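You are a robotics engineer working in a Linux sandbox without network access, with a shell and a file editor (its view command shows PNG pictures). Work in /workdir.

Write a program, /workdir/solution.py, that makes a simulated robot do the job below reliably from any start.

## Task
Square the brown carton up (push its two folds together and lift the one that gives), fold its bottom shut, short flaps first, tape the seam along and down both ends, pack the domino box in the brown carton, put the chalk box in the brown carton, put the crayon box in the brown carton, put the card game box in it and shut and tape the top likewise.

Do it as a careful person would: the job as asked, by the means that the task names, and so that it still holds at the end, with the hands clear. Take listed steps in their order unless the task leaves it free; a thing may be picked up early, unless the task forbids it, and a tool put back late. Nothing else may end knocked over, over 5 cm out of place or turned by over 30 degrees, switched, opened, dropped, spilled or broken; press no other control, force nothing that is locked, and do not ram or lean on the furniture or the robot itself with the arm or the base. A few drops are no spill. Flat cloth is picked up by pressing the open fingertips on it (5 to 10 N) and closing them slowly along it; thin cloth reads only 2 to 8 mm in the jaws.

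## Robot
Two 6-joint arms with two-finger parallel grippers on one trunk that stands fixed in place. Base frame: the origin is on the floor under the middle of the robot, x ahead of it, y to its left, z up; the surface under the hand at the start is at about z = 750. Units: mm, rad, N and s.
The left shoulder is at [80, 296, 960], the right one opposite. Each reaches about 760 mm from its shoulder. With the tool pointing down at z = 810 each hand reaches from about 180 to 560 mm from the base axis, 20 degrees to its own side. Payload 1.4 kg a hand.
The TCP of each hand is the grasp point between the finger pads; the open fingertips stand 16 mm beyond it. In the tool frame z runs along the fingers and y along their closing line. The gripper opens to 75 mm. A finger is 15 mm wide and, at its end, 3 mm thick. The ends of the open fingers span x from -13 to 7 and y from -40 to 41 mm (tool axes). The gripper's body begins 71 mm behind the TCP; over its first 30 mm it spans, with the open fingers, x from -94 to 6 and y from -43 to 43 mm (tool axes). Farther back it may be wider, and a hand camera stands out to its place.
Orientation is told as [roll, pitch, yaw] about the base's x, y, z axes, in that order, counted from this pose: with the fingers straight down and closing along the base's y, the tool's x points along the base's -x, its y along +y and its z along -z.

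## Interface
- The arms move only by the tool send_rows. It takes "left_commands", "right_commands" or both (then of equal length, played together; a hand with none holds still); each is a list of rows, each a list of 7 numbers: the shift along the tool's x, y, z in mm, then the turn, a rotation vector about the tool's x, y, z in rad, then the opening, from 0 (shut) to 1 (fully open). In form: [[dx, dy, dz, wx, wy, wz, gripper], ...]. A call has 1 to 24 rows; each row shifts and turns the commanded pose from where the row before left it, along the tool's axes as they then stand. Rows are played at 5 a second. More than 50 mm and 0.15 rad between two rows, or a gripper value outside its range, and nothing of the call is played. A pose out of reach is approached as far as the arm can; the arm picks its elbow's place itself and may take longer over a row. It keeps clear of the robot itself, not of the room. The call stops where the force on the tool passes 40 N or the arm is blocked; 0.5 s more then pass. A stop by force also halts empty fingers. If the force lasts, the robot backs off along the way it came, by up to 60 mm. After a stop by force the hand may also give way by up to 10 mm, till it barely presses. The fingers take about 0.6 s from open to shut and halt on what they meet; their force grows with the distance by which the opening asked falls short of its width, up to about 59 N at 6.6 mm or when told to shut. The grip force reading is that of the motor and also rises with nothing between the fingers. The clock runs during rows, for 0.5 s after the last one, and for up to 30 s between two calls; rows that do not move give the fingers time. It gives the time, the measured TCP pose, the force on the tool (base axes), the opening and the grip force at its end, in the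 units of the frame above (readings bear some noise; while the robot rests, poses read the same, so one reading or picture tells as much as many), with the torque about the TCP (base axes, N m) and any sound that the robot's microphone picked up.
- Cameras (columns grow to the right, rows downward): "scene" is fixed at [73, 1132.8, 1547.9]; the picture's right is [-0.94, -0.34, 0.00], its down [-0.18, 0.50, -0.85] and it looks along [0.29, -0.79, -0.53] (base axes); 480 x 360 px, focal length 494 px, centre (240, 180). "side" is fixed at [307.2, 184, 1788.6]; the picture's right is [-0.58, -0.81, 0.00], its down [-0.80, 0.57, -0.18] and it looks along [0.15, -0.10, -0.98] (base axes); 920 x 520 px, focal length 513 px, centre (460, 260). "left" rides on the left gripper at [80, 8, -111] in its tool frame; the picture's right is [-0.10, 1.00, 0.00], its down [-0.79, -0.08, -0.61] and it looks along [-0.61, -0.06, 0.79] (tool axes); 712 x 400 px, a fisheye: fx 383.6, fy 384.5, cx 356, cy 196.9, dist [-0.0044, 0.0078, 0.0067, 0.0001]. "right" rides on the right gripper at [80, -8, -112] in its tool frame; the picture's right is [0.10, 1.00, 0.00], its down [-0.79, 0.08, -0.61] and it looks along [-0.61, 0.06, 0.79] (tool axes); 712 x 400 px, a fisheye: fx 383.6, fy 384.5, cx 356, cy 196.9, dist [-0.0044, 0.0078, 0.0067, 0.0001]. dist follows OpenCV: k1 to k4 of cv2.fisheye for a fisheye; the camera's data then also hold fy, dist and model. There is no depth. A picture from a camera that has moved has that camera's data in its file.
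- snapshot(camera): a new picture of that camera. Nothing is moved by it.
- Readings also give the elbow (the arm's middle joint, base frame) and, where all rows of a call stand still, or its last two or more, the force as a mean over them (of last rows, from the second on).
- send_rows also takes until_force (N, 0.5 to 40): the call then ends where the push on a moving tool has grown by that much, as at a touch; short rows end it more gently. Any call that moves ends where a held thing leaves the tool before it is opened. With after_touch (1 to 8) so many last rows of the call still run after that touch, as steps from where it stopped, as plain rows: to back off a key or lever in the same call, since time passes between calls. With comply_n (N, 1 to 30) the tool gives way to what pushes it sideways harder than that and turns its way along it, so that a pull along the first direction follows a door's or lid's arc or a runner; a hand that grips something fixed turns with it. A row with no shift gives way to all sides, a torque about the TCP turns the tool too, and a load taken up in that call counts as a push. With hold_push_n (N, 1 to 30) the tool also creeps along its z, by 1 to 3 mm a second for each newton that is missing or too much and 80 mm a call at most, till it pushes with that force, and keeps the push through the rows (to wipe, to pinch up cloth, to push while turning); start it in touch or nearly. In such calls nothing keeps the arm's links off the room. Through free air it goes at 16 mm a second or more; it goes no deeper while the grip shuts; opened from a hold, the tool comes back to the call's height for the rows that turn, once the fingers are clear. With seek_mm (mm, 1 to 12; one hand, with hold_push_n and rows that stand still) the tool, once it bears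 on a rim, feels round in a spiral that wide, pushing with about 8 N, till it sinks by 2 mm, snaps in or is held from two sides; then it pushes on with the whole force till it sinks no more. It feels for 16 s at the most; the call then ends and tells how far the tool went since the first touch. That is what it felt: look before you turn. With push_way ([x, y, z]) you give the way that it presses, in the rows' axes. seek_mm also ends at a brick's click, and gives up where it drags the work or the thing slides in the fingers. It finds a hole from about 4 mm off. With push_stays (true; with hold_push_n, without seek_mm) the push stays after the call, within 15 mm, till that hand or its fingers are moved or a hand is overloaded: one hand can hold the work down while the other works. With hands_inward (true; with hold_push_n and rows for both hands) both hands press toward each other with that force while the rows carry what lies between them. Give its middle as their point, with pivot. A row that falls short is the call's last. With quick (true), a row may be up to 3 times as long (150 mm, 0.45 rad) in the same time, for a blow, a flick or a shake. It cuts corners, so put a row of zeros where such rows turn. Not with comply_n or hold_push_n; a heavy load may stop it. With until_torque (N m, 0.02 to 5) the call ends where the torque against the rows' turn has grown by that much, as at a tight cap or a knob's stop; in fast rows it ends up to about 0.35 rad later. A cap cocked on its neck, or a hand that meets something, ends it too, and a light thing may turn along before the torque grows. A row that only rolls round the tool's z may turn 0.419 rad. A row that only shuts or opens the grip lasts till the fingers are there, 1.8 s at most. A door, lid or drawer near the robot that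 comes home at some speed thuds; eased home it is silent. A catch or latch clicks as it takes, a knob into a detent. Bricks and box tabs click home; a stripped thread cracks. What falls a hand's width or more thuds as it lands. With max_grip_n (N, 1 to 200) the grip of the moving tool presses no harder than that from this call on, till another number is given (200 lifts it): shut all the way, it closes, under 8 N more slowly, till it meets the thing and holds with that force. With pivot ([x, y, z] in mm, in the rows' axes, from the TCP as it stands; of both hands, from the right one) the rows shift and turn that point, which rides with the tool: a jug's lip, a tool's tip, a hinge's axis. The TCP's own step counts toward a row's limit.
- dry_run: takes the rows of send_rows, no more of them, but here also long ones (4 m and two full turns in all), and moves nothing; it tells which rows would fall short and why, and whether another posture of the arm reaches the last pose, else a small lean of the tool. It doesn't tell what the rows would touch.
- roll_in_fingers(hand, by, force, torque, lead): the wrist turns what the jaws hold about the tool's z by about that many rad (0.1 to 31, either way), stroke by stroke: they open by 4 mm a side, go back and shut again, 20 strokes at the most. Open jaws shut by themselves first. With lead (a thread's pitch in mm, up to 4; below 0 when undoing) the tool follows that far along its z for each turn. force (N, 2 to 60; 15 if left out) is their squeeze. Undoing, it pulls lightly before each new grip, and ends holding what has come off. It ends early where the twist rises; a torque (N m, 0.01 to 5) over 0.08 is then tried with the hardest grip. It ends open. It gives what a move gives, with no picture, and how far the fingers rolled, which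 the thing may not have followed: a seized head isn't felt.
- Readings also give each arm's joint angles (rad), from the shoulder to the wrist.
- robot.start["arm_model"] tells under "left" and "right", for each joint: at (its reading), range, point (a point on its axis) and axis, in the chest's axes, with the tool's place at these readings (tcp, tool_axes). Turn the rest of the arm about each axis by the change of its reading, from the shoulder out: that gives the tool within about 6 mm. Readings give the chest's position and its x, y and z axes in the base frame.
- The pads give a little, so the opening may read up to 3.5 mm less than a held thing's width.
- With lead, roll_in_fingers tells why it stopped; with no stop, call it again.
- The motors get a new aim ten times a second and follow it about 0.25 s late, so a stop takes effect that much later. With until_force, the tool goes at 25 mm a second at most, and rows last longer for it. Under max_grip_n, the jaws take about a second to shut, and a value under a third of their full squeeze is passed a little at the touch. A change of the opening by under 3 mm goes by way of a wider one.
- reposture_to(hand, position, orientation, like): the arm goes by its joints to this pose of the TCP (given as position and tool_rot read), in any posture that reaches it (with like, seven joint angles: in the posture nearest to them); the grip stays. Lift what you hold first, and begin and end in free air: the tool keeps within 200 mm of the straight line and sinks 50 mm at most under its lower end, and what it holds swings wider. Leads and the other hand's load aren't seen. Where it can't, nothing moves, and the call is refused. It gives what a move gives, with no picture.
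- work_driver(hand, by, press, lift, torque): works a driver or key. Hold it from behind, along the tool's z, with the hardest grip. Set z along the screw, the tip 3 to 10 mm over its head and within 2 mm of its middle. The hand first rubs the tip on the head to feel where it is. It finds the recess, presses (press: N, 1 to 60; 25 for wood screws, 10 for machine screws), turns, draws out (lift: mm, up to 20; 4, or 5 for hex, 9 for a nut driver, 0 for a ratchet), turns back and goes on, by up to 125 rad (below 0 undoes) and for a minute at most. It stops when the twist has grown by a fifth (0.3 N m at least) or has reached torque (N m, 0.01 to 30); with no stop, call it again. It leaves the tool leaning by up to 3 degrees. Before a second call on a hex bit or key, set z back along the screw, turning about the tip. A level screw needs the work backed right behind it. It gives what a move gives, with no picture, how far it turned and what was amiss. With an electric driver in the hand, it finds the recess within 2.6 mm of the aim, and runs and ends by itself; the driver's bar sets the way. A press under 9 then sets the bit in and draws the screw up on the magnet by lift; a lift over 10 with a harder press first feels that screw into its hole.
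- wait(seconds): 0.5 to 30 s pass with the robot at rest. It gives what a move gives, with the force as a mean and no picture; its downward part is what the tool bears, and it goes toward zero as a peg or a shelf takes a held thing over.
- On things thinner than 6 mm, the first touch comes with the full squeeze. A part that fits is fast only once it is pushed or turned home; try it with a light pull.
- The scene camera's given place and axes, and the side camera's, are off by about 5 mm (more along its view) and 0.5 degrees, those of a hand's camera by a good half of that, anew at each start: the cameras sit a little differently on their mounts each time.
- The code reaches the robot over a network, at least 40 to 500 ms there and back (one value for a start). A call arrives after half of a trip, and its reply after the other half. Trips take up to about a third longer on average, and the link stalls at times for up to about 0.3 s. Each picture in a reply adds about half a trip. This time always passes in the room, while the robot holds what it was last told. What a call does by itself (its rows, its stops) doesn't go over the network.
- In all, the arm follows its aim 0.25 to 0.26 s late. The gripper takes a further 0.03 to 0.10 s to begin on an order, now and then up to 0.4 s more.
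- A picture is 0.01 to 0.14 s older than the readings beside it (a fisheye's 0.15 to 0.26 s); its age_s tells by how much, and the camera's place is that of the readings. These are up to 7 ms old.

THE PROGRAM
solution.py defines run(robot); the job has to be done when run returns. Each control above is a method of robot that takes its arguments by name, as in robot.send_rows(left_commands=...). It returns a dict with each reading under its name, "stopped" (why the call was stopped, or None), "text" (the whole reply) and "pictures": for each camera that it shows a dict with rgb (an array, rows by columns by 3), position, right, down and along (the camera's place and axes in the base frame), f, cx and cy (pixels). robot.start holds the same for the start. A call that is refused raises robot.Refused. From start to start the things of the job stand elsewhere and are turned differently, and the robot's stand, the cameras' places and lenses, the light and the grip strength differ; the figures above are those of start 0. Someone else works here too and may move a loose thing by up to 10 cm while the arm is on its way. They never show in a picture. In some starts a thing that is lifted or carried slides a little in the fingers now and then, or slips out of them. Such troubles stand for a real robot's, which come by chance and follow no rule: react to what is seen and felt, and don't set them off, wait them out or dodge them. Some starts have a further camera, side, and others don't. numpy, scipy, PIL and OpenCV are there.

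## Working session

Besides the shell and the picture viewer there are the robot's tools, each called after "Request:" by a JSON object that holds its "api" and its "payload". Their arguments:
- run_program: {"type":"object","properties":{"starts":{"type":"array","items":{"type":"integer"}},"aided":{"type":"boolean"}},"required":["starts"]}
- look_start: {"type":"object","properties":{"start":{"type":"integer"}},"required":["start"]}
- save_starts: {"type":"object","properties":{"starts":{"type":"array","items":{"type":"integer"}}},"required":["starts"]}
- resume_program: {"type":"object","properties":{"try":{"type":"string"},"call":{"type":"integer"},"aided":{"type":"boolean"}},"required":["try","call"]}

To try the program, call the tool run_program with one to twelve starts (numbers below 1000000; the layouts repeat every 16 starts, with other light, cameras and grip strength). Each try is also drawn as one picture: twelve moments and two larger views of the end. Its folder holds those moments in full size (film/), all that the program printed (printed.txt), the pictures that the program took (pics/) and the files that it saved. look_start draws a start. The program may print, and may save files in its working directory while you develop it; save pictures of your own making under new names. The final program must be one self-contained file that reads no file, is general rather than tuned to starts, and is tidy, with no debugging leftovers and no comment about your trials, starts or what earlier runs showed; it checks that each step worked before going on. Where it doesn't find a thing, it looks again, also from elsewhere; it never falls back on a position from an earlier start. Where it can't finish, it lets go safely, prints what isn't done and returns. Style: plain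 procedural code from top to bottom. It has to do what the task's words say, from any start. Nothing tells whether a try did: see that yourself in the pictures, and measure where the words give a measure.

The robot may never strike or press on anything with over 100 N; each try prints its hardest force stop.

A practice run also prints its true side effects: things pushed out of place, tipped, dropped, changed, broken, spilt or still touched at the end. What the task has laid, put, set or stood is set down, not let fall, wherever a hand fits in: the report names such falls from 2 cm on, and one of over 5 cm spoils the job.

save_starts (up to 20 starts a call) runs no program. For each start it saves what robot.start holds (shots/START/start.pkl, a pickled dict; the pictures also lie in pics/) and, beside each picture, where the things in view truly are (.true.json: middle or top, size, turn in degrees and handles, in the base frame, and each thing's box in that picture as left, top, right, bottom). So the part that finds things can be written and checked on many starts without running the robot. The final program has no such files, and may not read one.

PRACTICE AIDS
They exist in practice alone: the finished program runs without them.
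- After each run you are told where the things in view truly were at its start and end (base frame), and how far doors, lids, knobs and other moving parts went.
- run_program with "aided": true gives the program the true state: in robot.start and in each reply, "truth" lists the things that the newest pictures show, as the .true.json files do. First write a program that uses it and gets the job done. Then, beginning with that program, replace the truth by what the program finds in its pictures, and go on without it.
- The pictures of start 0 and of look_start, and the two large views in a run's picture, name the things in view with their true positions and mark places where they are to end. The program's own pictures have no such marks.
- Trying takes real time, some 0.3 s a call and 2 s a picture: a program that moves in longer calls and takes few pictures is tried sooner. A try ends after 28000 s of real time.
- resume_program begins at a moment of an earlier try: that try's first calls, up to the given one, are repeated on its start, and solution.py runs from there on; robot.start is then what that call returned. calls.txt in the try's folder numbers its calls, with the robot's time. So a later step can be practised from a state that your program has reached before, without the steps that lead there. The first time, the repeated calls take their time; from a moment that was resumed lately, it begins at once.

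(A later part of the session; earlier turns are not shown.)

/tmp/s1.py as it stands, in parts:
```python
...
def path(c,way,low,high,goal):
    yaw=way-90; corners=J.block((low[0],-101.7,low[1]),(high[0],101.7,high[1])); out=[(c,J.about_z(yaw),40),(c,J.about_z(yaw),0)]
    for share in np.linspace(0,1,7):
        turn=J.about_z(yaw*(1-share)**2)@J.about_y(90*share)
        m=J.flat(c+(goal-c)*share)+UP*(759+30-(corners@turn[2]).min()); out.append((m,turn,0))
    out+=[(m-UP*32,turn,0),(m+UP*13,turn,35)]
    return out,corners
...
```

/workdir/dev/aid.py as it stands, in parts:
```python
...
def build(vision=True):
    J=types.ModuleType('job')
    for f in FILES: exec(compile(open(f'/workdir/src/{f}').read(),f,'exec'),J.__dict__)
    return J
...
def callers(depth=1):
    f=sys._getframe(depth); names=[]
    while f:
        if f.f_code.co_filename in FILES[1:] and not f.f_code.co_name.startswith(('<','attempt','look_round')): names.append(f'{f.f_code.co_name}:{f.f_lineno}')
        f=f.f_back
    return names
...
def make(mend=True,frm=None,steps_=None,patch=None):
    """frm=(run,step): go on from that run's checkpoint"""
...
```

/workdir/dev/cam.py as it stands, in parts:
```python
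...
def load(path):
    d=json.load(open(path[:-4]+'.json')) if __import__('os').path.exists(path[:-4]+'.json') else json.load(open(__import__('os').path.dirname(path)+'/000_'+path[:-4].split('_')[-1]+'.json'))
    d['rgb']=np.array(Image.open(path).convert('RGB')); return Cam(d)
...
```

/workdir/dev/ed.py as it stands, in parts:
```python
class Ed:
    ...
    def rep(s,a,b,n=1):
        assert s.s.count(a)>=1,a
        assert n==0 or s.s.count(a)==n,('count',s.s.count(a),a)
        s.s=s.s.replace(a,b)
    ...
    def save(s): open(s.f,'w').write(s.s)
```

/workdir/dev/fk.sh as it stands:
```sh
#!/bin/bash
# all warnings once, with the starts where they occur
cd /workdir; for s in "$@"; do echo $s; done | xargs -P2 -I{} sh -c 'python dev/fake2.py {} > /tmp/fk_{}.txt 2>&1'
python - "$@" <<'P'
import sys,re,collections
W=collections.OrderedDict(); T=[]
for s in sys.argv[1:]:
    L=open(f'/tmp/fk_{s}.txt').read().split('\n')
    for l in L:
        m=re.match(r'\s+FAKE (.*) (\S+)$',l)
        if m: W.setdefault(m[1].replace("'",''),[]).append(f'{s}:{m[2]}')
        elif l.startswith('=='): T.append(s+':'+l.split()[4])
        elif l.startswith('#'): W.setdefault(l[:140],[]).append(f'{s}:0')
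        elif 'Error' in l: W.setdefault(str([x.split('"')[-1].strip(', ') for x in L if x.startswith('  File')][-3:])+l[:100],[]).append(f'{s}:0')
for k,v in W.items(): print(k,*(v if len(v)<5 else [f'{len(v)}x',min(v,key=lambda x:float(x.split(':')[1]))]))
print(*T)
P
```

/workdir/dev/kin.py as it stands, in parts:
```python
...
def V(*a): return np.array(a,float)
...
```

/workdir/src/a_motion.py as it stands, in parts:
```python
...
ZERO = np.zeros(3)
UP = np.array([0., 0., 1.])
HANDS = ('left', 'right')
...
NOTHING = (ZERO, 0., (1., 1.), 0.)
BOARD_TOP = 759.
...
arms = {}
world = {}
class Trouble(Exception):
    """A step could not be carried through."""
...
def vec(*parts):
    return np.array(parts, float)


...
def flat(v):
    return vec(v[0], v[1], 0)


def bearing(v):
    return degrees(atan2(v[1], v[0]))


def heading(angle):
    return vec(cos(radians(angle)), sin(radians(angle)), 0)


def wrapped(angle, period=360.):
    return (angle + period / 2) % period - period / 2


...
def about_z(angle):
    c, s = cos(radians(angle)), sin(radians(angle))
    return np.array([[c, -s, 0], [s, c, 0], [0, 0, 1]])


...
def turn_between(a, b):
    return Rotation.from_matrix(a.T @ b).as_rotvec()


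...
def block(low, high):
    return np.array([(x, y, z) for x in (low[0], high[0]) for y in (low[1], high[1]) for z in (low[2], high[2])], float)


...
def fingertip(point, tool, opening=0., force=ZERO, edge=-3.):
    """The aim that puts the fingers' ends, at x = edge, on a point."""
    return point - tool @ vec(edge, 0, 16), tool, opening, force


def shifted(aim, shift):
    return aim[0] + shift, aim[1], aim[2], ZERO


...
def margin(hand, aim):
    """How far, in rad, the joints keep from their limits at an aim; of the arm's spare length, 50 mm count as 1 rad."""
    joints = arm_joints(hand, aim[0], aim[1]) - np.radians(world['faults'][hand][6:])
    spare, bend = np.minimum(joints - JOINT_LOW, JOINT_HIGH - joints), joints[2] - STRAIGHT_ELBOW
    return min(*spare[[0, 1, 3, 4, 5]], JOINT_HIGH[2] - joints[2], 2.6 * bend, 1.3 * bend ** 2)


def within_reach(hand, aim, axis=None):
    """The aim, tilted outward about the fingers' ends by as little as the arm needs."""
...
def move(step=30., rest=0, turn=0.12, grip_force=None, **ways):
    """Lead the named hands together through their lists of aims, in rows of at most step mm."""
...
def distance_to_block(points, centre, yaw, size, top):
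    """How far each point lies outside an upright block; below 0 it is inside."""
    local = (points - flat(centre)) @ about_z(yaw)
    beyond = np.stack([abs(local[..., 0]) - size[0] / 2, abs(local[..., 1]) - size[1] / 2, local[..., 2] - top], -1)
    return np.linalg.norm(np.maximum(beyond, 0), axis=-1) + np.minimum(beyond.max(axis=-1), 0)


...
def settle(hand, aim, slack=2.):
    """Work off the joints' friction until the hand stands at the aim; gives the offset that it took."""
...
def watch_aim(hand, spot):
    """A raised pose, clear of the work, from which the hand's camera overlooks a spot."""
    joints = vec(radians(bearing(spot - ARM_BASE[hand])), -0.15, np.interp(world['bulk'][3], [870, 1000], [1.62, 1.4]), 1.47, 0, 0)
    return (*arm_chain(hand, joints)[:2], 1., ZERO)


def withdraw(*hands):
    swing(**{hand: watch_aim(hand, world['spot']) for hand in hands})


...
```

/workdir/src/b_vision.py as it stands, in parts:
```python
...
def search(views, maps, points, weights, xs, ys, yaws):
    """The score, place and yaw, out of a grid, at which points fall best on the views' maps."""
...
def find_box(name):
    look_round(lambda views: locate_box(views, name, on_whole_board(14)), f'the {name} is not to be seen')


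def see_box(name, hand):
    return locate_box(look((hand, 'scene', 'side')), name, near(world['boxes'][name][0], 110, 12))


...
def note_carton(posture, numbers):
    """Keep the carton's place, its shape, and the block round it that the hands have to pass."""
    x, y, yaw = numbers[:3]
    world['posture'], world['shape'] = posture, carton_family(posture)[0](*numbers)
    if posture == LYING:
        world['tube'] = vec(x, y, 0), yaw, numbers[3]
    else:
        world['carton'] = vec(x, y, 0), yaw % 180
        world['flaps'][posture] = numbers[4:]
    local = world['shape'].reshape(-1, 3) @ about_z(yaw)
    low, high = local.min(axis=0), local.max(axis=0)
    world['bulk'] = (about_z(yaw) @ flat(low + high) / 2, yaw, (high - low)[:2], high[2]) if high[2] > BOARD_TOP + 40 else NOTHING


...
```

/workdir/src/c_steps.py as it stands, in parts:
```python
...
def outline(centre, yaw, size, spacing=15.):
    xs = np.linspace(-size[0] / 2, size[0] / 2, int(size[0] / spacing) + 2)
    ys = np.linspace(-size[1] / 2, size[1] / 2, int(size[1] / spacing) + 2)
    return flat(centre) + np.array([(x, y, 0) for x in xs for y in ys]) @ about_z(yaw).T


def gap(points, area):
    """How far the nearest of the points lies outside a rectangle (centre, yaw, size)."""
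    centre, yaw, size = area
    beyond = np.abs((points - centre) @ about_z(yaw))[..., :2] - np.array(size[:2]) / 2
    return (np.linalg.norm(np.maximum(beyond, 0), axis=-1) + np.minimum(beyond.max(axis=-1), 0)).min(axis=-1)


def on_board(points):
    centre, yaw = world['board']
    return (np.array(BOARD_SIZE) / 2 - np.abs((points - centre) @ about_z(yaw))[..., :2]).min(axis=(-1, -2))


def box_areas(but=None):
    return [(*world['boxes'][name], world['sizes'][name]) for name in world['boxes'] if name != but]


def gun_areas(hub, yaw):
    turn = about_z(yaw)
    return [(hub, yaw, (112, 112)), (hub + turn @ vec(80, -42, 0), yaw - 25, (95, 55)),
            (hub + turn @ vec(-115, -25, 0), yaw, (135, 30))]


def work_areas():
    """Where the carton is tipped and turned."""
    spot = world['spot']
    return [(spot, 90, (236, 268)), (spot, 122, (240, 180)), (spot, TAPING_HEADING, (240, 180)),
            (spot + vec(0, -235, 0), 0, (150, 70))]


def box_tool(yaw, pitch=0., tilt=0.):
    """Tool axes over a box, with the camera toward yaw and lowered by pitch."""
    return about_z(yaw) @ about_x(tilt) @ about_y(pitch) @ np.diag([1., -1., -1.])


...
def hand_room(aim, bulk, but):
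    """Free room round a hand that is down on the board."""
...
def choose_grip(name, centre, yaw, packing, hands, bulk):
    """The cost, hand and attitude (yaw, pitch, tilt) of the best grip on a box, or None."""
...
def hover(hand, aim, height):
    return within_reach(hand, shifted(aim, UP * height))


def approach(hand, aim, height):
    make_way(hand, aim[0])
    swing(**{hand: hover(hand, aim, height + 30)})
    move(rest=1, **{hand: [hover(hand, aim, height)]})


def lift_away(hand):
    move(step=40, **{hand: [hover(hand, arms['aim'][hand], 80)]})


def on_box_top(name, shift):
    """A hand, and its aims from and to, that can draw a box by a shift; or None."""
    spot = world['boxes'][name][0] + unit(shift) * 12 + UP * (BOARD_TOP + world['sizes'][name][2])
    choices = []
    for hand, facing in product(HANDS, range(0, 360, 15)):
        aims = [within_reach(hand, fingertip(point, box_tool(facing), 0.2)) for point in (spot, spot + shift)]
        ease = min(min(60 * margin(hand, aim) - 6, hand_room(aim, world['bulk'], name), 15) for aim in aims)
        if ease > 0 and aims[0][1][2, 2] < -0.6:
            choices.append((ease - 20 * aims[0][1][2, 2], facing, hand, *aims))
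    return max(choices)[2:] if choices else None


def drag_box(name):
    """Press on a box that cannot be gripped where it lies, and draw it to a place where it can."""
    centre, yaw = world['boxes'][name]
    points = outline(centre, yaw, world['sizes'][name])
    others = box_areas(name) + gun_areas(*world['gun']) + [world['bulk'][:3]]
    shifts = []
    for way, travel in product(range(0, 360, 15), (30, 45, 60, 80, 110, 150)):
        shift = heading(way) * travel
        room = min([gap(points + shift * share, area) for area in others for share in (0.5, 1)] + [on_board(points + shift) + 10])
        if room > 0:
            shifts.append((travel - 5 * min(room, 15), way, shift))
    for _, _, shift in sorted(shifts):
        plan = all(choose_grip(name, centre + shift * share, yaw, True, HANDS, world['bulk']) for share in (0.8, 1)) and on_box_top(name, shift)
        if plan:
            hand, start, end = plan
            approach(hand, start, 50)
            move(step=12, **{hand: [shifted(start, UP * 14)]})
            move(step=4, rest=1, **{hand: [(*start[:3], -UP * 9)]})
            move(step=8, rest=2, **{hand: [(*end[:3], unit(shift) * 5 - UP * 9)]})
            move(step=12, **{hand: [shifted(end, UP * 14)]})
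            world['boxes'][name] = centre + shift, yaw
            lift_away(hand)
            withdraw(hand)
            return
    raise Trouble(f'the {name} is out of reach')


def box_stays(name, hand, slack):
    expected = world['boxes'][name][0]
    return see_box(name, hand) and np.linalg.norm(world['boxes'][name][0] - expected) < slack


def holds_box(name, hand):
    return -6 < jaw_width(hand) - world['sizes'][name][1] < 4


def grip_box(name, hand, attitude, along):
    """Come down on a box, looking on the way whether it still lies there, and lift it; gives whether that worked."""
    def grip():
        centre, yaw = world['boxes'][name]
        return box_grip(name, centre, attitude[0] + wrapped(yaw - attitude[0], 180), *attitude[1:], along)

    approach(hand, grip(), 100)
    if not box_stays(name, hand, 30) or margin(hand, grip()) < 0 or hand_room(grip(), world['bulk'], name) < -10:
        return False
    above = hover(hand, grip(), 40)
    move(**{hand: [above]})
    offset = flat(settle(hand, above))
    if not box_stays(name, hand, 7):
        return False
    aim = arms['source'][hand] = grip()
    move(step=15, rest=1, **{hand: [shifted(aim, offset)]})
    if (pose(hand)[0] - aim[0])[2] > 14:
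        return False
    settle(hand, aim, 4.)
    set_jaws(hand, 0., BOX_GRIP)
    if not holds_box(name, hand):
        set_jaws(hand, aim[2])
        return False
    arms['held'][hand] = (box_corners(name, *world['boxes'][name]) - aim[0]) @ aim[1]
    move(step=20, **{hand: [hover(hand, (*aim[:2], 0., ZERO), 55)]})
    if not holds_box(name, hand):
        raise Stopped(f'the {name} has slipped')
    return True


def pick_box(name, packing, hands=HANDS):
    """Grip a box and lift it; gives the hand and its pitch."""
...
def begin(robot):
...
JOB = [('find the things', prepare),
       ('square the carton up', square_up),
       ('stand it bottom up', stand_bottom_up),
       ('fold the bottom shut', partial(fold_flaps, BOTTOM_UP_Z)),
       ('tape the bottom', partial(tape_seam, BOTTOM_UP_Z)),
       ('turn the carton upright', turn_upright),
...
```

```bash
cd /workdir; python3 - <<'E'
import sys; sys.path.insert(0,'dev')
from ed import Ed
e=Ed('src/b_vision.py')
e.rep("""    world['bulk'] = (about_z(yaw) @ flat(low + high) / 2, yaw, (high - low)[:2], high[2]) if high[2] > BOARD_TOP + 40 else NOTHING
""","""    world['footprint'] = about_z(yaw) @ flat(low + high) / 2, yaw, (high - low)[:2]
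    world['bulk'] = (*world['footprint'], high[2]) if high[2] > BOARD_TOP + 40 else NOTHING
""")
e.save()
e=Ed('src/c_steps.py')
e.rep("gun_areas(*world['gun']) + [world['bulk'][:3]]","gun_areas(*world['gun']) + [world['footprint']]")
e.save()
E
cat > solution.py <<'E'
import sys; sys.path.insert(0,'/workdir/dev')
import aid
def patch(J,spy):
    def test():
        W=J.world; B=W['boxes']
        name=[n for n in B if not J.choose_grip(n,*B[n],True,J.HANDS,(W['spot'],90,(223,163),934))][0]
        W['footprint']=J.NOTHING[:3]
        a=B[name][0]; J.drag_box(name); b=B[name][0]; J.find_box(name); print(name,a,b,B[name])
    J.JOB[1:]=[('test',test)]
run=aid.make(patch=patch)
E
```

```text
(no output)
```

Request:
{"api": "run_program", "payload": {"starts": [15,11,9], "aided": true}}

```text
start 15: the program ran to its end; ended at 41 s after 32 calls; force stops 0; side effects: none; picture: runs/055_start15/film.png
truly, at the start (base frame, mm): brown carton middle [390.0, 30.0, 761.0], turned -90.0 degrees; domino box middle [478.0, 226.0, 777.0], turned -77.0 degrees; brown carton inside top [345.0, 30.0, 832.0], turned -90.0 degrees; chalk box middle [213.0, -34.0, 774.0], turned -99.0 degrees; crayon box middle [359.0, 306.0, 773.0], turned 56.0 degrees; card game box middle [435.0, -275.0, 771.0], turned 5.0 degrees; brown carton back bottom flap middle [304.0, -110.0, 770.0], turned to 0.0 degrees (shut 90.0, open 0.0); brown carton back wall middle [390.0, -110.0, 770.0], turned to 178.0 degrees (shut 90.0, open 0.0); black work board middle [390.0, -40.0, 754.0], turned -90.0 degrees; brown carton left wall middle [390.0, 60.0, 767.0], turned to 2.0 degrees (shut 90.0, open 0.0); brown carton left bottom flap middle [308.0, 60.0, 767.0], turned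 to 0.0 degrees (shut 90.0, open 0.0); brown carton front bottom flap middle [304.0, 30.0, 761.0], turned to 0.0 degrees (shut 90.0, open 0.0); brown carton back top flap middle [476.0, -110.0, 770.0], turned to 0.0 degrees (shut 90.0, open 0.0); base tier left door middle [336.0, 437.0, 871.0], turned to 0.0 degrees (shut 0.0, open 150.0); base tier front snap bead middle [445.0, 439.0, 967.0], slid to 0.0 (shut 0.0, open 4.0); brown carton left top flap middle [472.0, 60.0, 767.0], turned to 0.0 degrees (shut 90.0, open 0.0)
truly, at the end (base frame, mm): brown carton middle [390.0, 30.0, 761.0], turned -90.0 degrees; domino box middle [478.0, 226.0, 777.0], turned -77.0 degrees; brown carton inside top [345.0, 30.0, 832.0], turned -90.0 degrees; chalk box middle [214.0, -34.0, 774.0], turned -99.0 degrees; crayon box middle [359.0, 306.0, 773.0], turned 55.0 degrees; card game box middle [435.0, -275.0, 771.0], turned 5.0 degrees; base tier front snap bead middle [445.0, 439.0, 967.0], slid to 0.0 (shut 0.0, open 4.0); base tier left door middle [336.0, 437.0, 871.0], turned to 0.0 degrees (shut 0.0, open 150.0); base tier door frame middle [445.0, 437.0, 846.0], turned to 90.0 degrees (shut 0.0, open 90.0); brown carton back bottom flap middle [304.0, -110.0, 769.0], turned to 0.4 degrees (shut 90.0, open 0.0); base tier right door middle [554.0, 437.0, 871.0], turned to 0.0 degrees (shut 0.0, open 150.0); brown carton back wall middle [390.0, -110.0, 770.0], turned to 178.0 degrees (shut 90.0, open 0.0); brown carton left bottom flap middle [308.0, 60.0, 767.0], turned to 0.0 degrees (shut 90.0, open 0.0); brown carton left wall middle [390.0, 60.0, 767.0], turned to 2.0 degrees (shut 90.0, open 0.0); brown carton front bottom flap middle [304.0, 30.0, 761.0],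 turned to 0.0 degrees (shut 90.0, open 0.0); black work board middle [390.0, -40.0, 754.0], turned -90.0 degrees
truly, parts that move: brown carton back bottom flap turns from 90 (shut) to 0 (open) degrees: 0 at the start, 0 to 0.4 on the way, 0.4 at the end; brown carton back wall turns from 90 (shut) to 0 (open) degrees: 178 at the start, 178 to 178 on the way, 178 at the end; brown carton left wall turns from 90 (shut) to 0 (open) degrees: 2 at the start, 2 to 2 on the way, 2 at the end; brown carton left bottom flap turns from 90 (shut) to 0 (open) degrees: 0 at the start, 0 to 0 on the way, 0 at the end; brown carton front bottom flap turns from 90 (shut) to 0 (open) degrees: 0 at the start, 0 to 0 on the way, 0 at the end; brown carton back top flap turns from 90 (shut) to 0 (open) degrees: 0 at the start, 0 to 0 on the way, 0 at the end; base tier left door turns from 0 (shut) to 150 (open) degrees: 0 at the start, 0 to 0 on the way, 0 at the end; base tier front snap bead slides from 0 (shut) to 4 (open) mm: 0 at the start, 0 to 0 on the way, 0 at the end
chalk box [211.6 -34.6   0. ] [241.6 -34.6   0. ] (array([212.7, -34.5,   0. ]), np.float64(79.51855649904005))
All steps are done.
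t 40.1 cpu 9 MB 299 C 390 -41 766 top 1.00 -0.00 0.00 az 90 th 2 b 0 ? 0 0 t ? ? ? ?

start 11: the program ran to its end; ended at 53 s after 33 calls; force stops 0; side effects: none; picture: runs/055_start11/film.png
truly, at the start (base frame, mm): brown carton middle [490.0, 130.0, 761.0], turned -90.0 degrees; domino box middle [580.0, 341.0, 777.0], turned 95.0 degrees; brown carton inside top [445.0, 130.0, 832.0], turned -90.0 degrees; chalk box middle [337.0, 72.0, 774.0], turned -93.0 degrees; crayon box middle [380.0, 378.0, 773.0], turned -120.0 degrees; card game box middle [652.0, -99.0, 771.0], turned -81.0 degrees; brown carton back bottom flap middle [404.0, -10.0, 770.0], turned to 0.0 degrees (shut 90.0, open 0.0); brown carton left bottom flap middle [408.0, 160.0, 767.0], turned to 0.0 degrees (shut 90.0, open 0.0); brown carton front bottom flap middle [404.0, 130.0, 761.0], turned to 0.0 degrees (shut 90.0, open 0.0); brown carton left wall middle [490.0, 160.0, 767.0], turned to 2.0 degrees (shut 90.0, open 0.0); brown carton back wall middle [490.0, -10.0, 770.0], turned to 178.0 degrees (shut 90.0, open 0.0); black work board middle [490.0, 60.0, 754.0], turned -90.0 degrees; base tier left door middle [437.0, 527.0, 871.0], turned to 0.0 degrees (shut 0.0, open 150.0); brown carton left top flap middle [572.0, 160.0, 767.0], turned to 0.0 degrees (shut 90.0, open 0.0); brown carton front top flap middle [576.0, 130.0, 761.0], turned to 0.0 degrees (shut 90.0, open 0.0); brown carton back top flap middle [576.0, -10.0, 770.0], turned to 0.0 degrees (shut 90.0, open 0.0)
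truly, at the end (base frame, mm): brown carton middle [502.0, 130.0, 761.0], turned -91.0 degrees; domino box middle [580.0, 341.0, 777.0], turned 95.0 degrees; brown carton inside top [457.0, 130.0, 833.0], turned -91.0 degrees; chalk box middle [323.0, 121.0, 774.0], turned -93.0 degrees; crayon box middle [380.0, 378.0, 773.0], turned -120.0 degrees; card game box middle [654.0, -99.0, 771.0], turned -83.0 degrees; base tier left door middle [437.0, 527.0, 871.0], turned to 0.0 degrees (shut 0.0, open 150.0); brown carton left bottom flap middle [420.0, 161.0, 767.0], turned to 0.0 degrees (shut 90.0, open 0.0); base tier front snap bead middle [546.0, 530.0, 967.0], slid to 0.0 (shut 0.0, open 4.0); brown carton front bottom flap middle [416.0, 131.0, 761.0], turned to 0.1 degrees (shut 90.0, open 0.0); brown carton back bottom flap middle [414.0, -9.0, 769.0], turned to 0.6 degrees (shut 90.0, open 0.0); brown carton left wall middle [502.0, 160.0, 767.0], turned to 2.0 degrees (shut 90.0, open 0.0); base tier door frame middle [546.0, 527.0, 846.0], turned to 90.0 degrees (shut 0.0, open 90.0); brown carton back wall middle [501.0, -10.0, 770.0], turned to 178.0 degrees (shut 90.0, open 0.0); red tape gun middle [498.0, -300.0, 788.0], turned 0.0 degrees; base tier left snap bead middle [314.0, 729.0, 967.0], slid to 0.0 (shut 0.0, open 4.0)
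truly, parts that move: brown carton back bottom flap turns from 90 (shut) to 0 (open) degrees: 0 at the start, 0 to 0.6 on the way, 0.6 at the end; brown carton left bottom flap turns from 90 (shut) to 0 (open) degrees: 0 at the start, 0 to 0 on the way, 0 at the end; brown carton front bottom flap turns from 90 (shut) to 0 (open) degrees: 0 at the start, 0 to 0.1 on the way, 0.1 at the end; brown carton left wall turns from 90 (shut) to 0 (open) degrees: 2 at the start, 2 to 2 on the way, 2 at the end; brown carton back wall turns from 90 (shut) to 0 (open) degrees: 178 at the start, 178 to 178 on the way, 178 at the end; base tier left door turns from 0 (shut) to 150 (open) degrees: 0 at the start, 0 to 0 on the way, 0 at the end; brown carton left top flap turns from 90 (shut) to 0 (open) degrees: 0 at the start, 0 to 0 on the way, 0 at the end; brown carton front top flap turns from 90 (shut) to 0 (open) degrees: 0 at the start, 0 to 0.1 on the way, 0.1 at the end
chalk box [338.3  71.7   0. ] [368.3  71.7   0. ] (array([324.9, 120.3,   0. ]), np.float64(86.87613509126975))
All steps are done.
t 50.8 cpu 9 MB 301 C 501 59 766 top 1.00 -0.01 0.00 az 89 th 2 b 0 ? 0 1 t ? ? ? ?

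start 9: the program ran to its end; ended at 59 s after 32 calls; force stops 0; side effects: none; picture: runs/055_start9/film.png
truly, at the start (base frame, mm): domino box middle [513.0, 315.0, 777.0], turned -111.0 degrees; brown carton inside top [345.0, 80.0, 832.0], turned -90.0 degrees; chalk box middle [235.0, -83.0, 774.0], turned -96.0 degrees; crayon box middle [234.0, 249.0, 773.0], turned 110.0 degrees; card game box middle [515.0, -232.0, 771.0], turned 25.0 degrees; brown carton back bottom flap middle [304.0, -60.0, 770.0], turned to 0.0 degrees (shut 90.0, open 0.0); brown carton left bottom flap middle [308.0, 110.0, 767.0], turned to 0.0 degrees (shut 90.0, open 0.0); brown carton left wall middle [390.0, 110.0, 767.0], turned to 2.0 degrees (shut 90.0, open 0.0); brown carton back wall middle [390.0, -60.0, 770.0], turned to 178.0 degrees (shut 90.0, open 0.0); brown carton right wall middle [390.0, -90.0, 763.0], turned to 2.0 degrees (shut 90.0, open 0.0); brown carton front bottom flap middle [304.0, 80.0, 761.0], turned to 0.0 degrees (shut 90.0, open 0.0); brown carton left top flap middle [472.0, 110.0, 767.0], turned to 0.0 degrees (shut 90.0, open 0.0); black work board middle [390.0, 10.0, 754.0], turned -90.0 degrees; brown carton front top flap middle [476.0, 80.0, 761.0], turned to 0.0 degrees (shut 90.0, open 0.0); brown carton back top flap middle [476.0, -60.0, 770.0], turned to 0.0 degrees (shut 90.0, open 0.0); base tier left door middle [358.0, 484.0, 871.0], turned to 0.0 degrees (shut 0.0, open 150.0)
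truly, at the end (base frame, mm): domino box middle [513.0, 315.0, 777.0], turned -112.0 degrees; brown carton inside top [345.0, 80.0, 832.0], turned -90.0 degrees; chalk box middle [235.0, -83.0, 774.0], turned -96.0 degrees; crayon box middle [247.0, 248.0, 773.0], turned 110.0 degrees; card game box middle [515.0, -232.0, 771.0], turned 25.0 degrees; red tape gun middle [399.0, -350.0, 788.0], turned 0.0 degrees; brown carton left bottom flap middle [308.0, 110.0, 767.0], turned to 0.0 degrees (shut 90.0, open 0.0); brown carton front bottom flap middle [304.0, 80.0, 761.0], turned to 0.0 degrees (shut 90.0, open 0.0); brown carton left wall middle [390.0, 110.0, 767.0], turned to 2.0 degrees (shut 90.0, open 0.0); brown carton right wall middle [390.0, -90.0, 763.0], turned to 2.0 degrees (shut 90.0, open 0.0); brown carton back bottom flap middle [304.0, -60.0, 770.0], turned to 0.0 degrees (shut 90.0, open 0.0); brown carton back wall middle [390.0, -60.0, 770.0], turned to 178.0 degrees (shut 90.0, open 0.0); black work board middle [390.0, 10.0, 754.0], turned -90.0 degrees; brown carton back top flap middle [476.0, -60.0, 770.0], turned to 0.0 degrees (shut 90.0, open 0.0); brown carton left top flap middle [472.0, 110.0, 767.0], turned to 0.0 degrees (shut 90.0, open 0.0); brown carton front top flap middle [476.0, 80.0, 761.0], turned to 0.0 degrees (shut 90.0, open 0.0)
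truly, parts that move: brown carton back bottom flap turns from 90 (shut) to 0 (open) degrees: 0 at the start, 0 to 0 on the way, 0 at the end; brown carton left bottom flap turns from 90 (shut) to 0 (open) degrees: 0 at the start, 0 to 0 on the way, 0 at the end; brown carton left wall turns from 90 (shut) to 0 (open) degrees: 2 at the start, 2 to 2 on the way, 2 at the end; brown carton back wall turns from 90 (shut) to 0 (open) degrees: 178 at the start, 178 to 178 on the way, 178 at the end; brown carton right wall turns from 90 (shut) to 0 (open) degrees: 2 at the start, 2 to 2 on the way, 2 at the end; brown carton front bottom flap turns from 90 (shut) to 0 (open) degrees: 0 at the start, 0 to 0 on the way, 0 at the end; brown carton left top flap turns from 90 (shut) to 0 (open) degrees: 0 at the start, 0 to 0 on the way, 0 at the end; brown carton front top flap turns from 90 (shut) to 0 (open) degrees: 0 at the start, 0 to 0 on the way, 0 at the end
crayon box [234.4 250.1   0. ] [264.4 250.1   0. ] (array([247., 248.,   0.]), 110.0)
All steps are done.
t 55.4 cpu 9 MB 303 C 390 10 766 top 1.00 0.00 0.00 az 90 th 2 b 0 ? 0 0 t 0 ? 0 0
```

```bash
cd /workdir; for r in 15 11 9; do grep -E "drag_box" runs/055_start$r/trace.txt | sed -E 's/\| C.* t [-0-9?]+ [-0-9?]+ [-0-9?]+ [-0-9?]+//; s/out of reach, approached as far as the arm can//' | cut -c1-200; echo; done; grep -v "^[0-4] " runs/055_start*/vis.txt | cut -c1-150
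```

```text
20 t27 approach:123<drag_box:158 r[2 -1 3 F 0 0 0 w16]  
21 t28 approach:124<drag_box:158 r[2 -1 1 F 0 0 -0 w16]  
22 t29 drag_box:159<run:984 r[1 1 2 F 0 0 -0 w16]  
23 t32 drag_box:160<run:984 r[-1 -1 2 F 1 -0 10 w16]  
24 t34 drag_box:161<run:984 r[25 6 -10 F 0 -0 0 w16]  chal 243 -38 786 y-99 t66 
25 t36 drag_box:162<run:984 r[2 -3 -3 F 1 1 -1 w16]  chal 214 -34 774 y-99 t0 
26 t37 lift_away:128<drag_box:164 r[1 -3 -2 F 0 -2 -2 w16]  
27 t39 drag_box:165<run:984 r[-0 1 -2 F -1 -1 -1 w75]  

20 t30 approach:122<drag_box:158 l[1 -0 -0 F -1 -0 -1 w75]  
21 t34 approach:123<drag_box:158 r[2 -2 1 F -1 -3 -1 w15]  
22 t35 approach:124<drag_box:158 r[2 -1 3 F 0 1 1 w15]  
23 t36 drag_box:159<run:984 r[2 2 4 F 1 1 0 w15]  chal 323 120 774 y-93 t0 
24 t40 drag_box:160<run:984 r[-6 -5 -10 F 1 0 5 w15]  
25 t43 drag_box:161<run:984 r[9 -4 -15 F 0 -0 0 w15]  card 654 -99 771 y-83 t0 
26 t44 drag_box:162<run:984 r[1 -3 -6 F -1 -1 -0 w15]  
27 t46 lift_away:128<drag_box:164 r[3 -2 -4 F 2 3 -0 w15]  
28 t50 drag_box:165<run:984 r[2 1 1 F 1 0 2 w75]  

20 t38 approach:123<drag_box:158 l[-0 0 0 F -0 0 -1 w15]  
21 t39 approach:124<drag_box:158 l[1 -0 0 F -0 -1 0 w15]  
22 t41 drag_box:159<run:984 l[2 0 1 F 0 -1 1 w15]  
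23 t43 drag_box:160<run:984 l[-7 3 -1 F -2 1 11 w15]  
24 t47 drag_box:161<run:984 l[-30 5 -0 F -7 1 12 w14]  cray 236 249 773 y110 t1 
25 t48 drag_box:162<run:984 l[-1 0 -1 F 1 0 -0 w15]  cray 247 248 773 y110 t0 
26 t50 lift_away:128<drag_box:164 l[-1 0 -2 F -0 0 -1 w15]  
27 t54 drag_box:165<run:984 l[1 0 -2 F -0 -0 -1 w75]  

runs/055_start11/vis.txt:5 c33 ok chalk box find_box e 1.9 -0.7 -0.1  ((2.84),[(0.75),(0.41)]) cpu1
runs/055_start15/vis.txt:5 c32 ok chalk box find_box e -1.3 -0.5 -1.5  ((2.70),[(0.73),(0.48)]) cpu1
runs/055_start9/vis.txt:5 c32 FAIL crayon box find_box e 0.0 0.0 0.0  None cpu1
```

```bash
cd /workdir; cat > solution.py <<'E'
import sys; sys.path.insert(0,'/workdir/dev')
import aid,re,pickle,numpy as np
from scipy.spatial.transform import Rotation as Ro
def run(robot):
    J=aid.build(); J.begin(robot); h='right'; V=J.vec; out=[]
    for opening in (0.9,0.2):
      J.move(right=[(V(300,-100,960),J.box_tool(180),opening,J.ZERO)],left=[J.watch_aim('left',V(400,400,0))])
      O=[(yaw,pitch,tilt) for yaw in (180,) for pitch in (-8,-20,-30) for tilt in (0,)]+[(yaw,pitch,tilt*np.sign(yaw)) for yaw in (-90,-120,-60) for pitch in (0,20) for tilt in (0,12,-12,-24,24)]
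      for yaw,pitch,tilt in O if opening>0.5 else O[:8]:
        R=J.box_tool(yaw,pitch,tilt); res=[]
        for z in (787,830,870,900):
            P=[(V(300,-60,900),R)]+[(V(x,-60,z),R) for x in np.arange(266,175,-4)]
            p,T=J.arms['sent'][h]; rows=[]
            for q,Q in P: rows.append([*map(float,T.T@(q-p)),*map(float,J.turn_between(T,Q)),opening]); p,T=q,Q
            t=robot.dry_run(right_commands=rows)['text']
            if not out: print(t[:600])
            out.append((opening,yaw,pitch,tilt,z,t))
    pickle.dump(out,open('dry.pkl','wb'))
E
```

```text
(no output)
```

Request:
{"api": "run_program", "payload": {"starts": [15], "aided": true}}

```text
start 15: the program ran to its end; ended at 28 s after 166 calls; force stops 0; side effects: none; picture: runs/056_start15/film.png
truly, at the start (base frame, mm): brown carton middle [390.0, 30.0, 761.0], turned -90.0 degrees; domino box middle [478.0, 226.0, 777.0], turned -77.0 degrees; brown carton inside top [345.0, 30.0, 832.0], turned -90.0 degrees; chalk box middle [213.0, -34.0, 774.0], turned -99.0 degrees; crayon box middle [359.0, 306.0, 773.0], turned 56.0 degrees; card game box middle [435.0, -275.0, 771.0], turned 5.0 degrees; brown carton back bottom flap middle [304.0, -110.0, 770.0], turned to 0.0 degrees (shut 90.0, open 0.0); brown carton back wall middle [390.0, -110.0, 770.0], turned to 178.0 degrees (shut 90.0, open 0.0); black work board middle [390.0, -40.0, 754.0], turned -90.0 degrees; brown carton left wall middle [390.0, 60.0, 767.0], turned to 2.0 degrees (shut 90.0, open 0.0); brown carton left bottom flap middle [308.0, 60.0, 767.0], turned to 0.0 degrees (shut 90.0, open 0.0); brown carton front bottom flap middle [304.0, 30.0, 761.0], turned to 0.0 degrees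 (shut 90.0, open 0.0); brown carton back top flap middle [476.0, -110.0, 770.0], turned to 0.0 degrees (shut 90.0, open 0.0); base tier left door middle [336.0, 437.0, 871.0], turned to 0.0 degrees (shut 0.0, open 150.0); base tier front snap bead middle [445.0, 439.0, 967.0], slid to 0.0 (shut 0.0, open 4.0); brown carton left top flap middle [472.0, 60.0, 767.0], turned to 0.0 degrees (shut 90.0, open 0.0)
truly, at the end (base frame, mm): brown carton middle [390.0, 30.0, 761.0], turned -90.0 degrees; domino box middle [478.0, 226.0, 777.0], turned -77.0 degrees; brown carton inside top [345.0, 30.0, 832.0], turned -90.0 degrees; chalk box middle [213.0, -34.0, 774.0], turned -99.0 degrees; crayon box middle [359.0, 306.0, 773.0], turned 56.0 degrees; card game box middle [435.0, -275.0, 771.0], turned 5.0 degrees; brown carton back bottom flap middle [304.0, -110.0, 770.0], turned to 0.0 degrees (shut 90.0, open 0.0); brown carton back wall middle [390.0, -110.0, 770.0], turned to 178.0 degrees (shut 90.0, open 0.0); base tier front snap bead middle [445.0, 439.0, 967.0], slid to 0.0 (shut 0.0, open 4.0); base tier left door middle [336.0, 437.0, 871.0], turned to 0.0 degrees (shut 0.0, open 150.0); black work board middle [390.0, -40.0, 754.0], turned -90.0 degrees; brown carton front bottom flap middle [304.0, 30.0, 761.0], turned to 0.0 degrees (shut 90.0, open 0.0); brown carton left bottom flap middle [308.0, 60.0, 767.0], turned to 0.0 degrees (shut 90.0, open 0.0); brown carton back top flap middle [476.0, -110.0, 770.0], turned to 0.0 degrees (shut 90.0, open 0.0); brown carton left wall middle [390.0, 60.0, 767.0], turned to 2.0 degrees (shut 90.0, open 0.0); base tier door frame middle [445.0, 437.0, 846.0], turned to 90.0 degrees (shut 0.0, open 90.0)
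truly, parts that move: brown carton back bottom flap turns from 90 (shut) to 0 (open) degrees: 0 at the start, 0 to 0 on the way, 0 at the end; brown carton back wall turns from 90 (shut) to 0 (open) degrees: 178 at the start, 178 to 178 on the way, 178 at the end; brown carton left wall turns from 90 (shut) to 0 (open) degrees: 2 at the start, 2 to 2 on the way, 2 at the end; brown carton left bottom flap turns from 90 (shut) to 0 (open) degrees: 0 at the start, 0 to 0 on the way, 0 at the end; brown carton front bottom flap turns from 90 (shut) to 0 (open) degrees: 0 at the start, 0 to 0 on the way, 0 at the end; brown carton back top flap turns from 90 (shut) to 0 (open) degrees: 0 at the start, 0 to 0 on the way, 0 at the end; base tier left door turns from 0 (shut) to 150 (open) degrees: 0 at the start, 0 to 0 on the way, 0 at the end; base tier front snap bead slides from 0 (shut) to 4 (open) mm: 0 at the start, 0 to 0 on the way, 0 at the end
every row is in reach
```

```bash
cd /workdir; cat > /tmp/q.py <<'E'
import sys; sys.path.insert(0,'/workdir/dev')
from v2 import *
import re,collections
D=pickle.load(open('/workdir/runs/056_start15/dry.pkl','rb')); T=collections.OrderedDict(); seen=set()
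for o,yaw,pitch,tilt,z,t in D:
    m=re.search(r'row (\d+)',t); why='b' if "body" in t else 'j' if m else ''
    if why not in seen: seen.add(why); print(t[:300])
    R=J.box_tool(yaw,pitch,tilt); x=266-4*(int(m[1])-2) if m else 174
    aim=(V(x+4,-60,z),R,o,ZERO); hand=aim[0]+J.HAND_OUTLINE@R.T
    mine=min([x for x in range(170,280,2) if min((J.distance_to_block(V(x,-60,z)+J.HAND_OUTLINE@R.T,*J.BEAM)-np.where(J.HAND_OUTLINE[:,0]<-40,34,14)).min(),J.distance_to_block(V(x,-60,z)+J.block((-26,-o*37.5-6,0),(7,o*37.5+6,0))@R.T,*J.BEAM).min()-20)>0]+[999])
    T.setdefault((o,yaw,pitch,tilt,round(R[0,2],2)),[]).append(f'{x+4}{why}'+(f'({mine})' if z==787 else ''))
for k,v in T.items(): print(*k,*v)
E
python3 /tmp/q.py
```

```text
every row is in reach
right hand would fall short: row 1 (row 1: joint 4 at its end (1 is at the shoulder); short by 9.0 mm and 0.07 rad; another posture of the arm reaches the last pose)
right hand would fall short: row 14, 15, 16, 17, 18, 19, 20, 21, 22, 23, 24 (row 14: the arm would meet the robot's body; short by 7.0 mm and 0.0 rad; no clear posture reaches the last pose from here)
0.9 180 -8 0 -0.14 178(188) 178 178 178
0.9 180 -20 0 -0.34 178(188) 178 178 178
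0.9 180 -30 0 -0.5 274j(188) 274j 274j 274j
0.9 -90 0 0 0.0 222b(238) 210b 202b 178
0.9 -90 0 -12 -0.21 210b(222) 202b 178 178
0.9 -90 0 12 0.21 238b(258) 222b 198b 178
0.9 -90 0 24 0.41 246b(276) 242b 202b 178
0.9 -90 0 -24 -0.41 202b(218) 206b 178 178
0.9 -90 20 0 -0.0 222b(238) 214b 202b 178
0.9 -90 20 -12 -0.2 210b(220) 206b 178 178
0.9 -90 20 12 0.2 238b(260) 226b 198b 178
0.9 -90 20 24 0.38 258b(999) 242b 202b 178
0.9 -90 20 -24 -0.38 202b(218) 206b 178 178
0.9 -120 0 0 0.0 218b(234) 210b 198b 178
0.9 -120 0 -12 -0.18 206b(218) 202b 178 178
0.9 -120 0 12 0.18 230b(254) 218b 198b 178
0.9 -120 0 24 0.35 234b(272) 234b 198b 178
0.9 -120 0 -24 -0.35 202b(216) 202b 178 178
0.9 -120 20 0 0.17 230b(256) 214b 198b 178
0.9 -120 20 -12 0.0 218b(240) 206b 178 178
0.9 -120 20 12 0.34 238b(272) 226b 198b 178
0.9 -120 20 24 0.5 258b(999) 242b 202b 178
0.9 -120 20 -24 -0.16 206b(228) 198b 178 178
0.9 -60 0 0 0.0 258b(999) 226b 198b 178
0.9 -60 0 -12 -0.18 250b(266) 214b 178 178
0.9 -60 0 12 0.18 270b(999) 246b 202b 178
0.9 -60 0 24 0.35 270b(999) 270b 210b 178
0.9 -60 0 -24 -0.35 274j(252) 274j 274j 274j
0.9 -60 20 0 -0.17 238b(264) 214b 202b 178
0.9 -60 20 -12 -0.34 222b(244) 206b 178 178
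0.9 -60 20 12 -0.0 262b(999) 226b 202b 178
0.9 -60 20 24 0.16 270b(999) 242b 206b 178
0.9 -60 20 -24 -0.5 206b(224) 202b 178 178
0.2 180 -8 0 -0.14 178(188) 178 178 178
0.2 180 -20 0 -0.34 178(188) 178 178 178
0.2 180 -30 0 -0.5 274j(188) 274j 274j 274j
0.2 -90 0 0 0.0 206b(238) 186b 178 178
0.2 -90 0 -12 -0.21 186b(222) 178 178 178
0.2 -90 0 12 0.21 222b(258) 194b 178 178
0.2 -90 0 24 0.41 238b(276) 206b 178 178
0.2 -90 0 -24 -0.41 178(218) 182b 178 178
```

```bash
cd /workdir; python3 - <<'E'
import sys; sys.path.insert(0,'dev')
from ed import Ed
e=Ed('src/c_steps.py')
s=open('src/c_steps.py').read()
a=s.index('def on_box_top(name'); b=s.index('def holds_box(')
e.rep(s[a:b],'''def box_stays(name, hand, slack):
    expected = world['boxes'][name][0]
    return see_box(name, hand) and np.linalg.norm(world['boxes'][name][0] - expected) < slack


def pushing_aims(name, way, travel, clearance):
    """A hand that can come down behind a box and push it, and its aims from and to; or None."""
    centre, yaw = world['boxes'][name]
    rear = (outline(ZERO, yaw, world['sizes'][name]) @ way).min()
    for turn, pitch, hand in product((0, 180, 90, -90, 30, -30, 150, -150, 60, -60, 120, -120), (12, -8), HANDS):
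        tool = box_tool(bearing(way) + turn, pitch)
        behind = centre + way * (rear - (block((-13, -13, 0), (7, 13, 0)) @ tool.T @ way).max()) + UP * (BOARD_TOP + 10)
        aims = [within_reach(hand, fingertip(behind + way * spot, tool, 0.25, edge=0)) for spot in (-clearance, travel)]
        if aims[0][1][2, 2] < -0.6 and all(margin(hand, aim) > 0.1 and hand_room(aim, world['bulk'], name) > 0 for aim in aims):
            return hand, *aims
    return None


def push_box(name, packing):
    """Push a box that cannot be gripped where it lies to a place where it can."""
    centre, yaw = world['boxes'][name]
    points = outline(centre, yaw, world['sizes'][name])
    others = box_areas(name) + gun_areas(*world['gun']) + [world['footprint']]
    choices = []
    for skew, travel in product(range(0, 360, 15), (30, 45, 60, 80, 110, 150)):
        shift = heading(yaw + skew) * travel
        room = min([gap(points + shift * share, area) for area in others for share in (0.5, 1)] + [on_board(points + shift) + 10])
        if room > 0:
            choices += [(travel + 2 * abs(wrapped(skew, 90)) - 5 * min(room, 15) - 6 * clearance, skew, travel, clearance)
                        for clearance in (15, 5, -10)]
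    for _, skew, travel, clearance in sorted(choices):
        way = heading(yaw + skew)
        plan = (choose_grip(name, centre + way * travel * 0.85, yaw, packing, HANDS, world['bulk'])
                and pushing_aims(name, way, travel, clearance))
        if plan:
            hand, start, end = plan
            approach(hand, (*start[:2], 1., ZERO), 80)
            if box_stays(name, hand, 12):
                above = hover(hand, shifted(start, world['boxes'][name][0] - centre), 45)
                move(**{hand: [above]})
                move(step=12, **{hand: [shifted(start, world['boxes'][name][0] - centre + flat(settle(hand, above)))]})
                move(step=12, rest=1, **{hand: [end]})
                world['boxes'][name] = centre + way * travel, yaw
            lift_away(hand)
            withdraw(hand)
            return
    raise Trouble(f'the {name} is out of reach')


''')
e.rep("            drag_box(name)\n","            push_box(name, packing)\n")
e.rep('''    """Where the carton is tipped and turned."""''','''    """Where the carton is tipped and turned, and the gap before it that is too narrow for a hand."""''')
e.rep("(spot + vec(0, -235, 0), 0, (150, 70))]","(spot + vec(0, -235, 0), 0, (150, 70)), (vec(175, spot[1], 0), 0, (70, 260))]")
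e.save()
E
cat > /tmp/sol_t.py <<'E'
import sys; sys.path.insert(0,'/workdir/dev')
import aid,time
def patch(J,spy):
    d=J.pushing_aims; t=[0]
    def aims(*a):
        r=d(*a)
        if r: print('# push',a[0],J.world['boxes'][a[0]][0][:2].round(),round(J.bearing(a[1])),a[2:],r[0],r[1][0].round(),r[1][1][:,2].round(1),round(J.bearing(r[1][1][:,0])),aid.callers()[2][:8],f'{time.process_time()-t[0]:.0f}s')
        return r
    p=J.push_box
    def push(*a): t[0]=time.process_time(); p(*a)
    J.pushing_aims=aims; J.push_box=push
run=aid.make(patch=patch)
E
cp /tmp/sol_t.py solution.py; SOL=1 dev/fk.sh 0 1 2 3 4 5 6 7 8 9 10 11 12 13 14 15 2>&1 | cut -c1-170
```

```text
carton left [set_creases:429, attempt:27] 16x 0:-3
hand-hand [fold_short_flaps:599, attempt:27] 16x 0:-15
hand-hand [fold_long_flaps:637, attempt:27] 16x 0:-2
domino box left [open_tube:385, attempt:27] 1:-3 6:-2
beam right [set_box_down:234, move_box_clear:270] 5:0 8:0 13:0 14:0
beam right [set_jaws:442, set_box_down:236] 5:0 8:0 13:0 14:0
# push crayon box [234. 249.] -70 (30, 15) left [210. 321. 785.] [-0.1 -0.  -1. ] -160 put_in_c 0s 9:0
beam left [push_box:171, pick_box:220] 9:-1 15:-2
beam left [push_box:172, pick_box:220] 9:-1 15:-1
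# push card game box [652. -99.] -171 (60, 15) right [689. -94. 780.] [ 0.7  0.2 -0.7] -174 put_in_c 0s 11:0
# push chalk box [213. -34.] 81 (80, 15) left [ 204. -104.  785.] [-0.1  0.  -1. ] 171 move_box 0s 15:0
0:813 1:726 2:784 3:786 4:769 5:766 6:807 7:745 8:741 9:786 10:787 11:755 12:760 13:765 14:765 15:787
```

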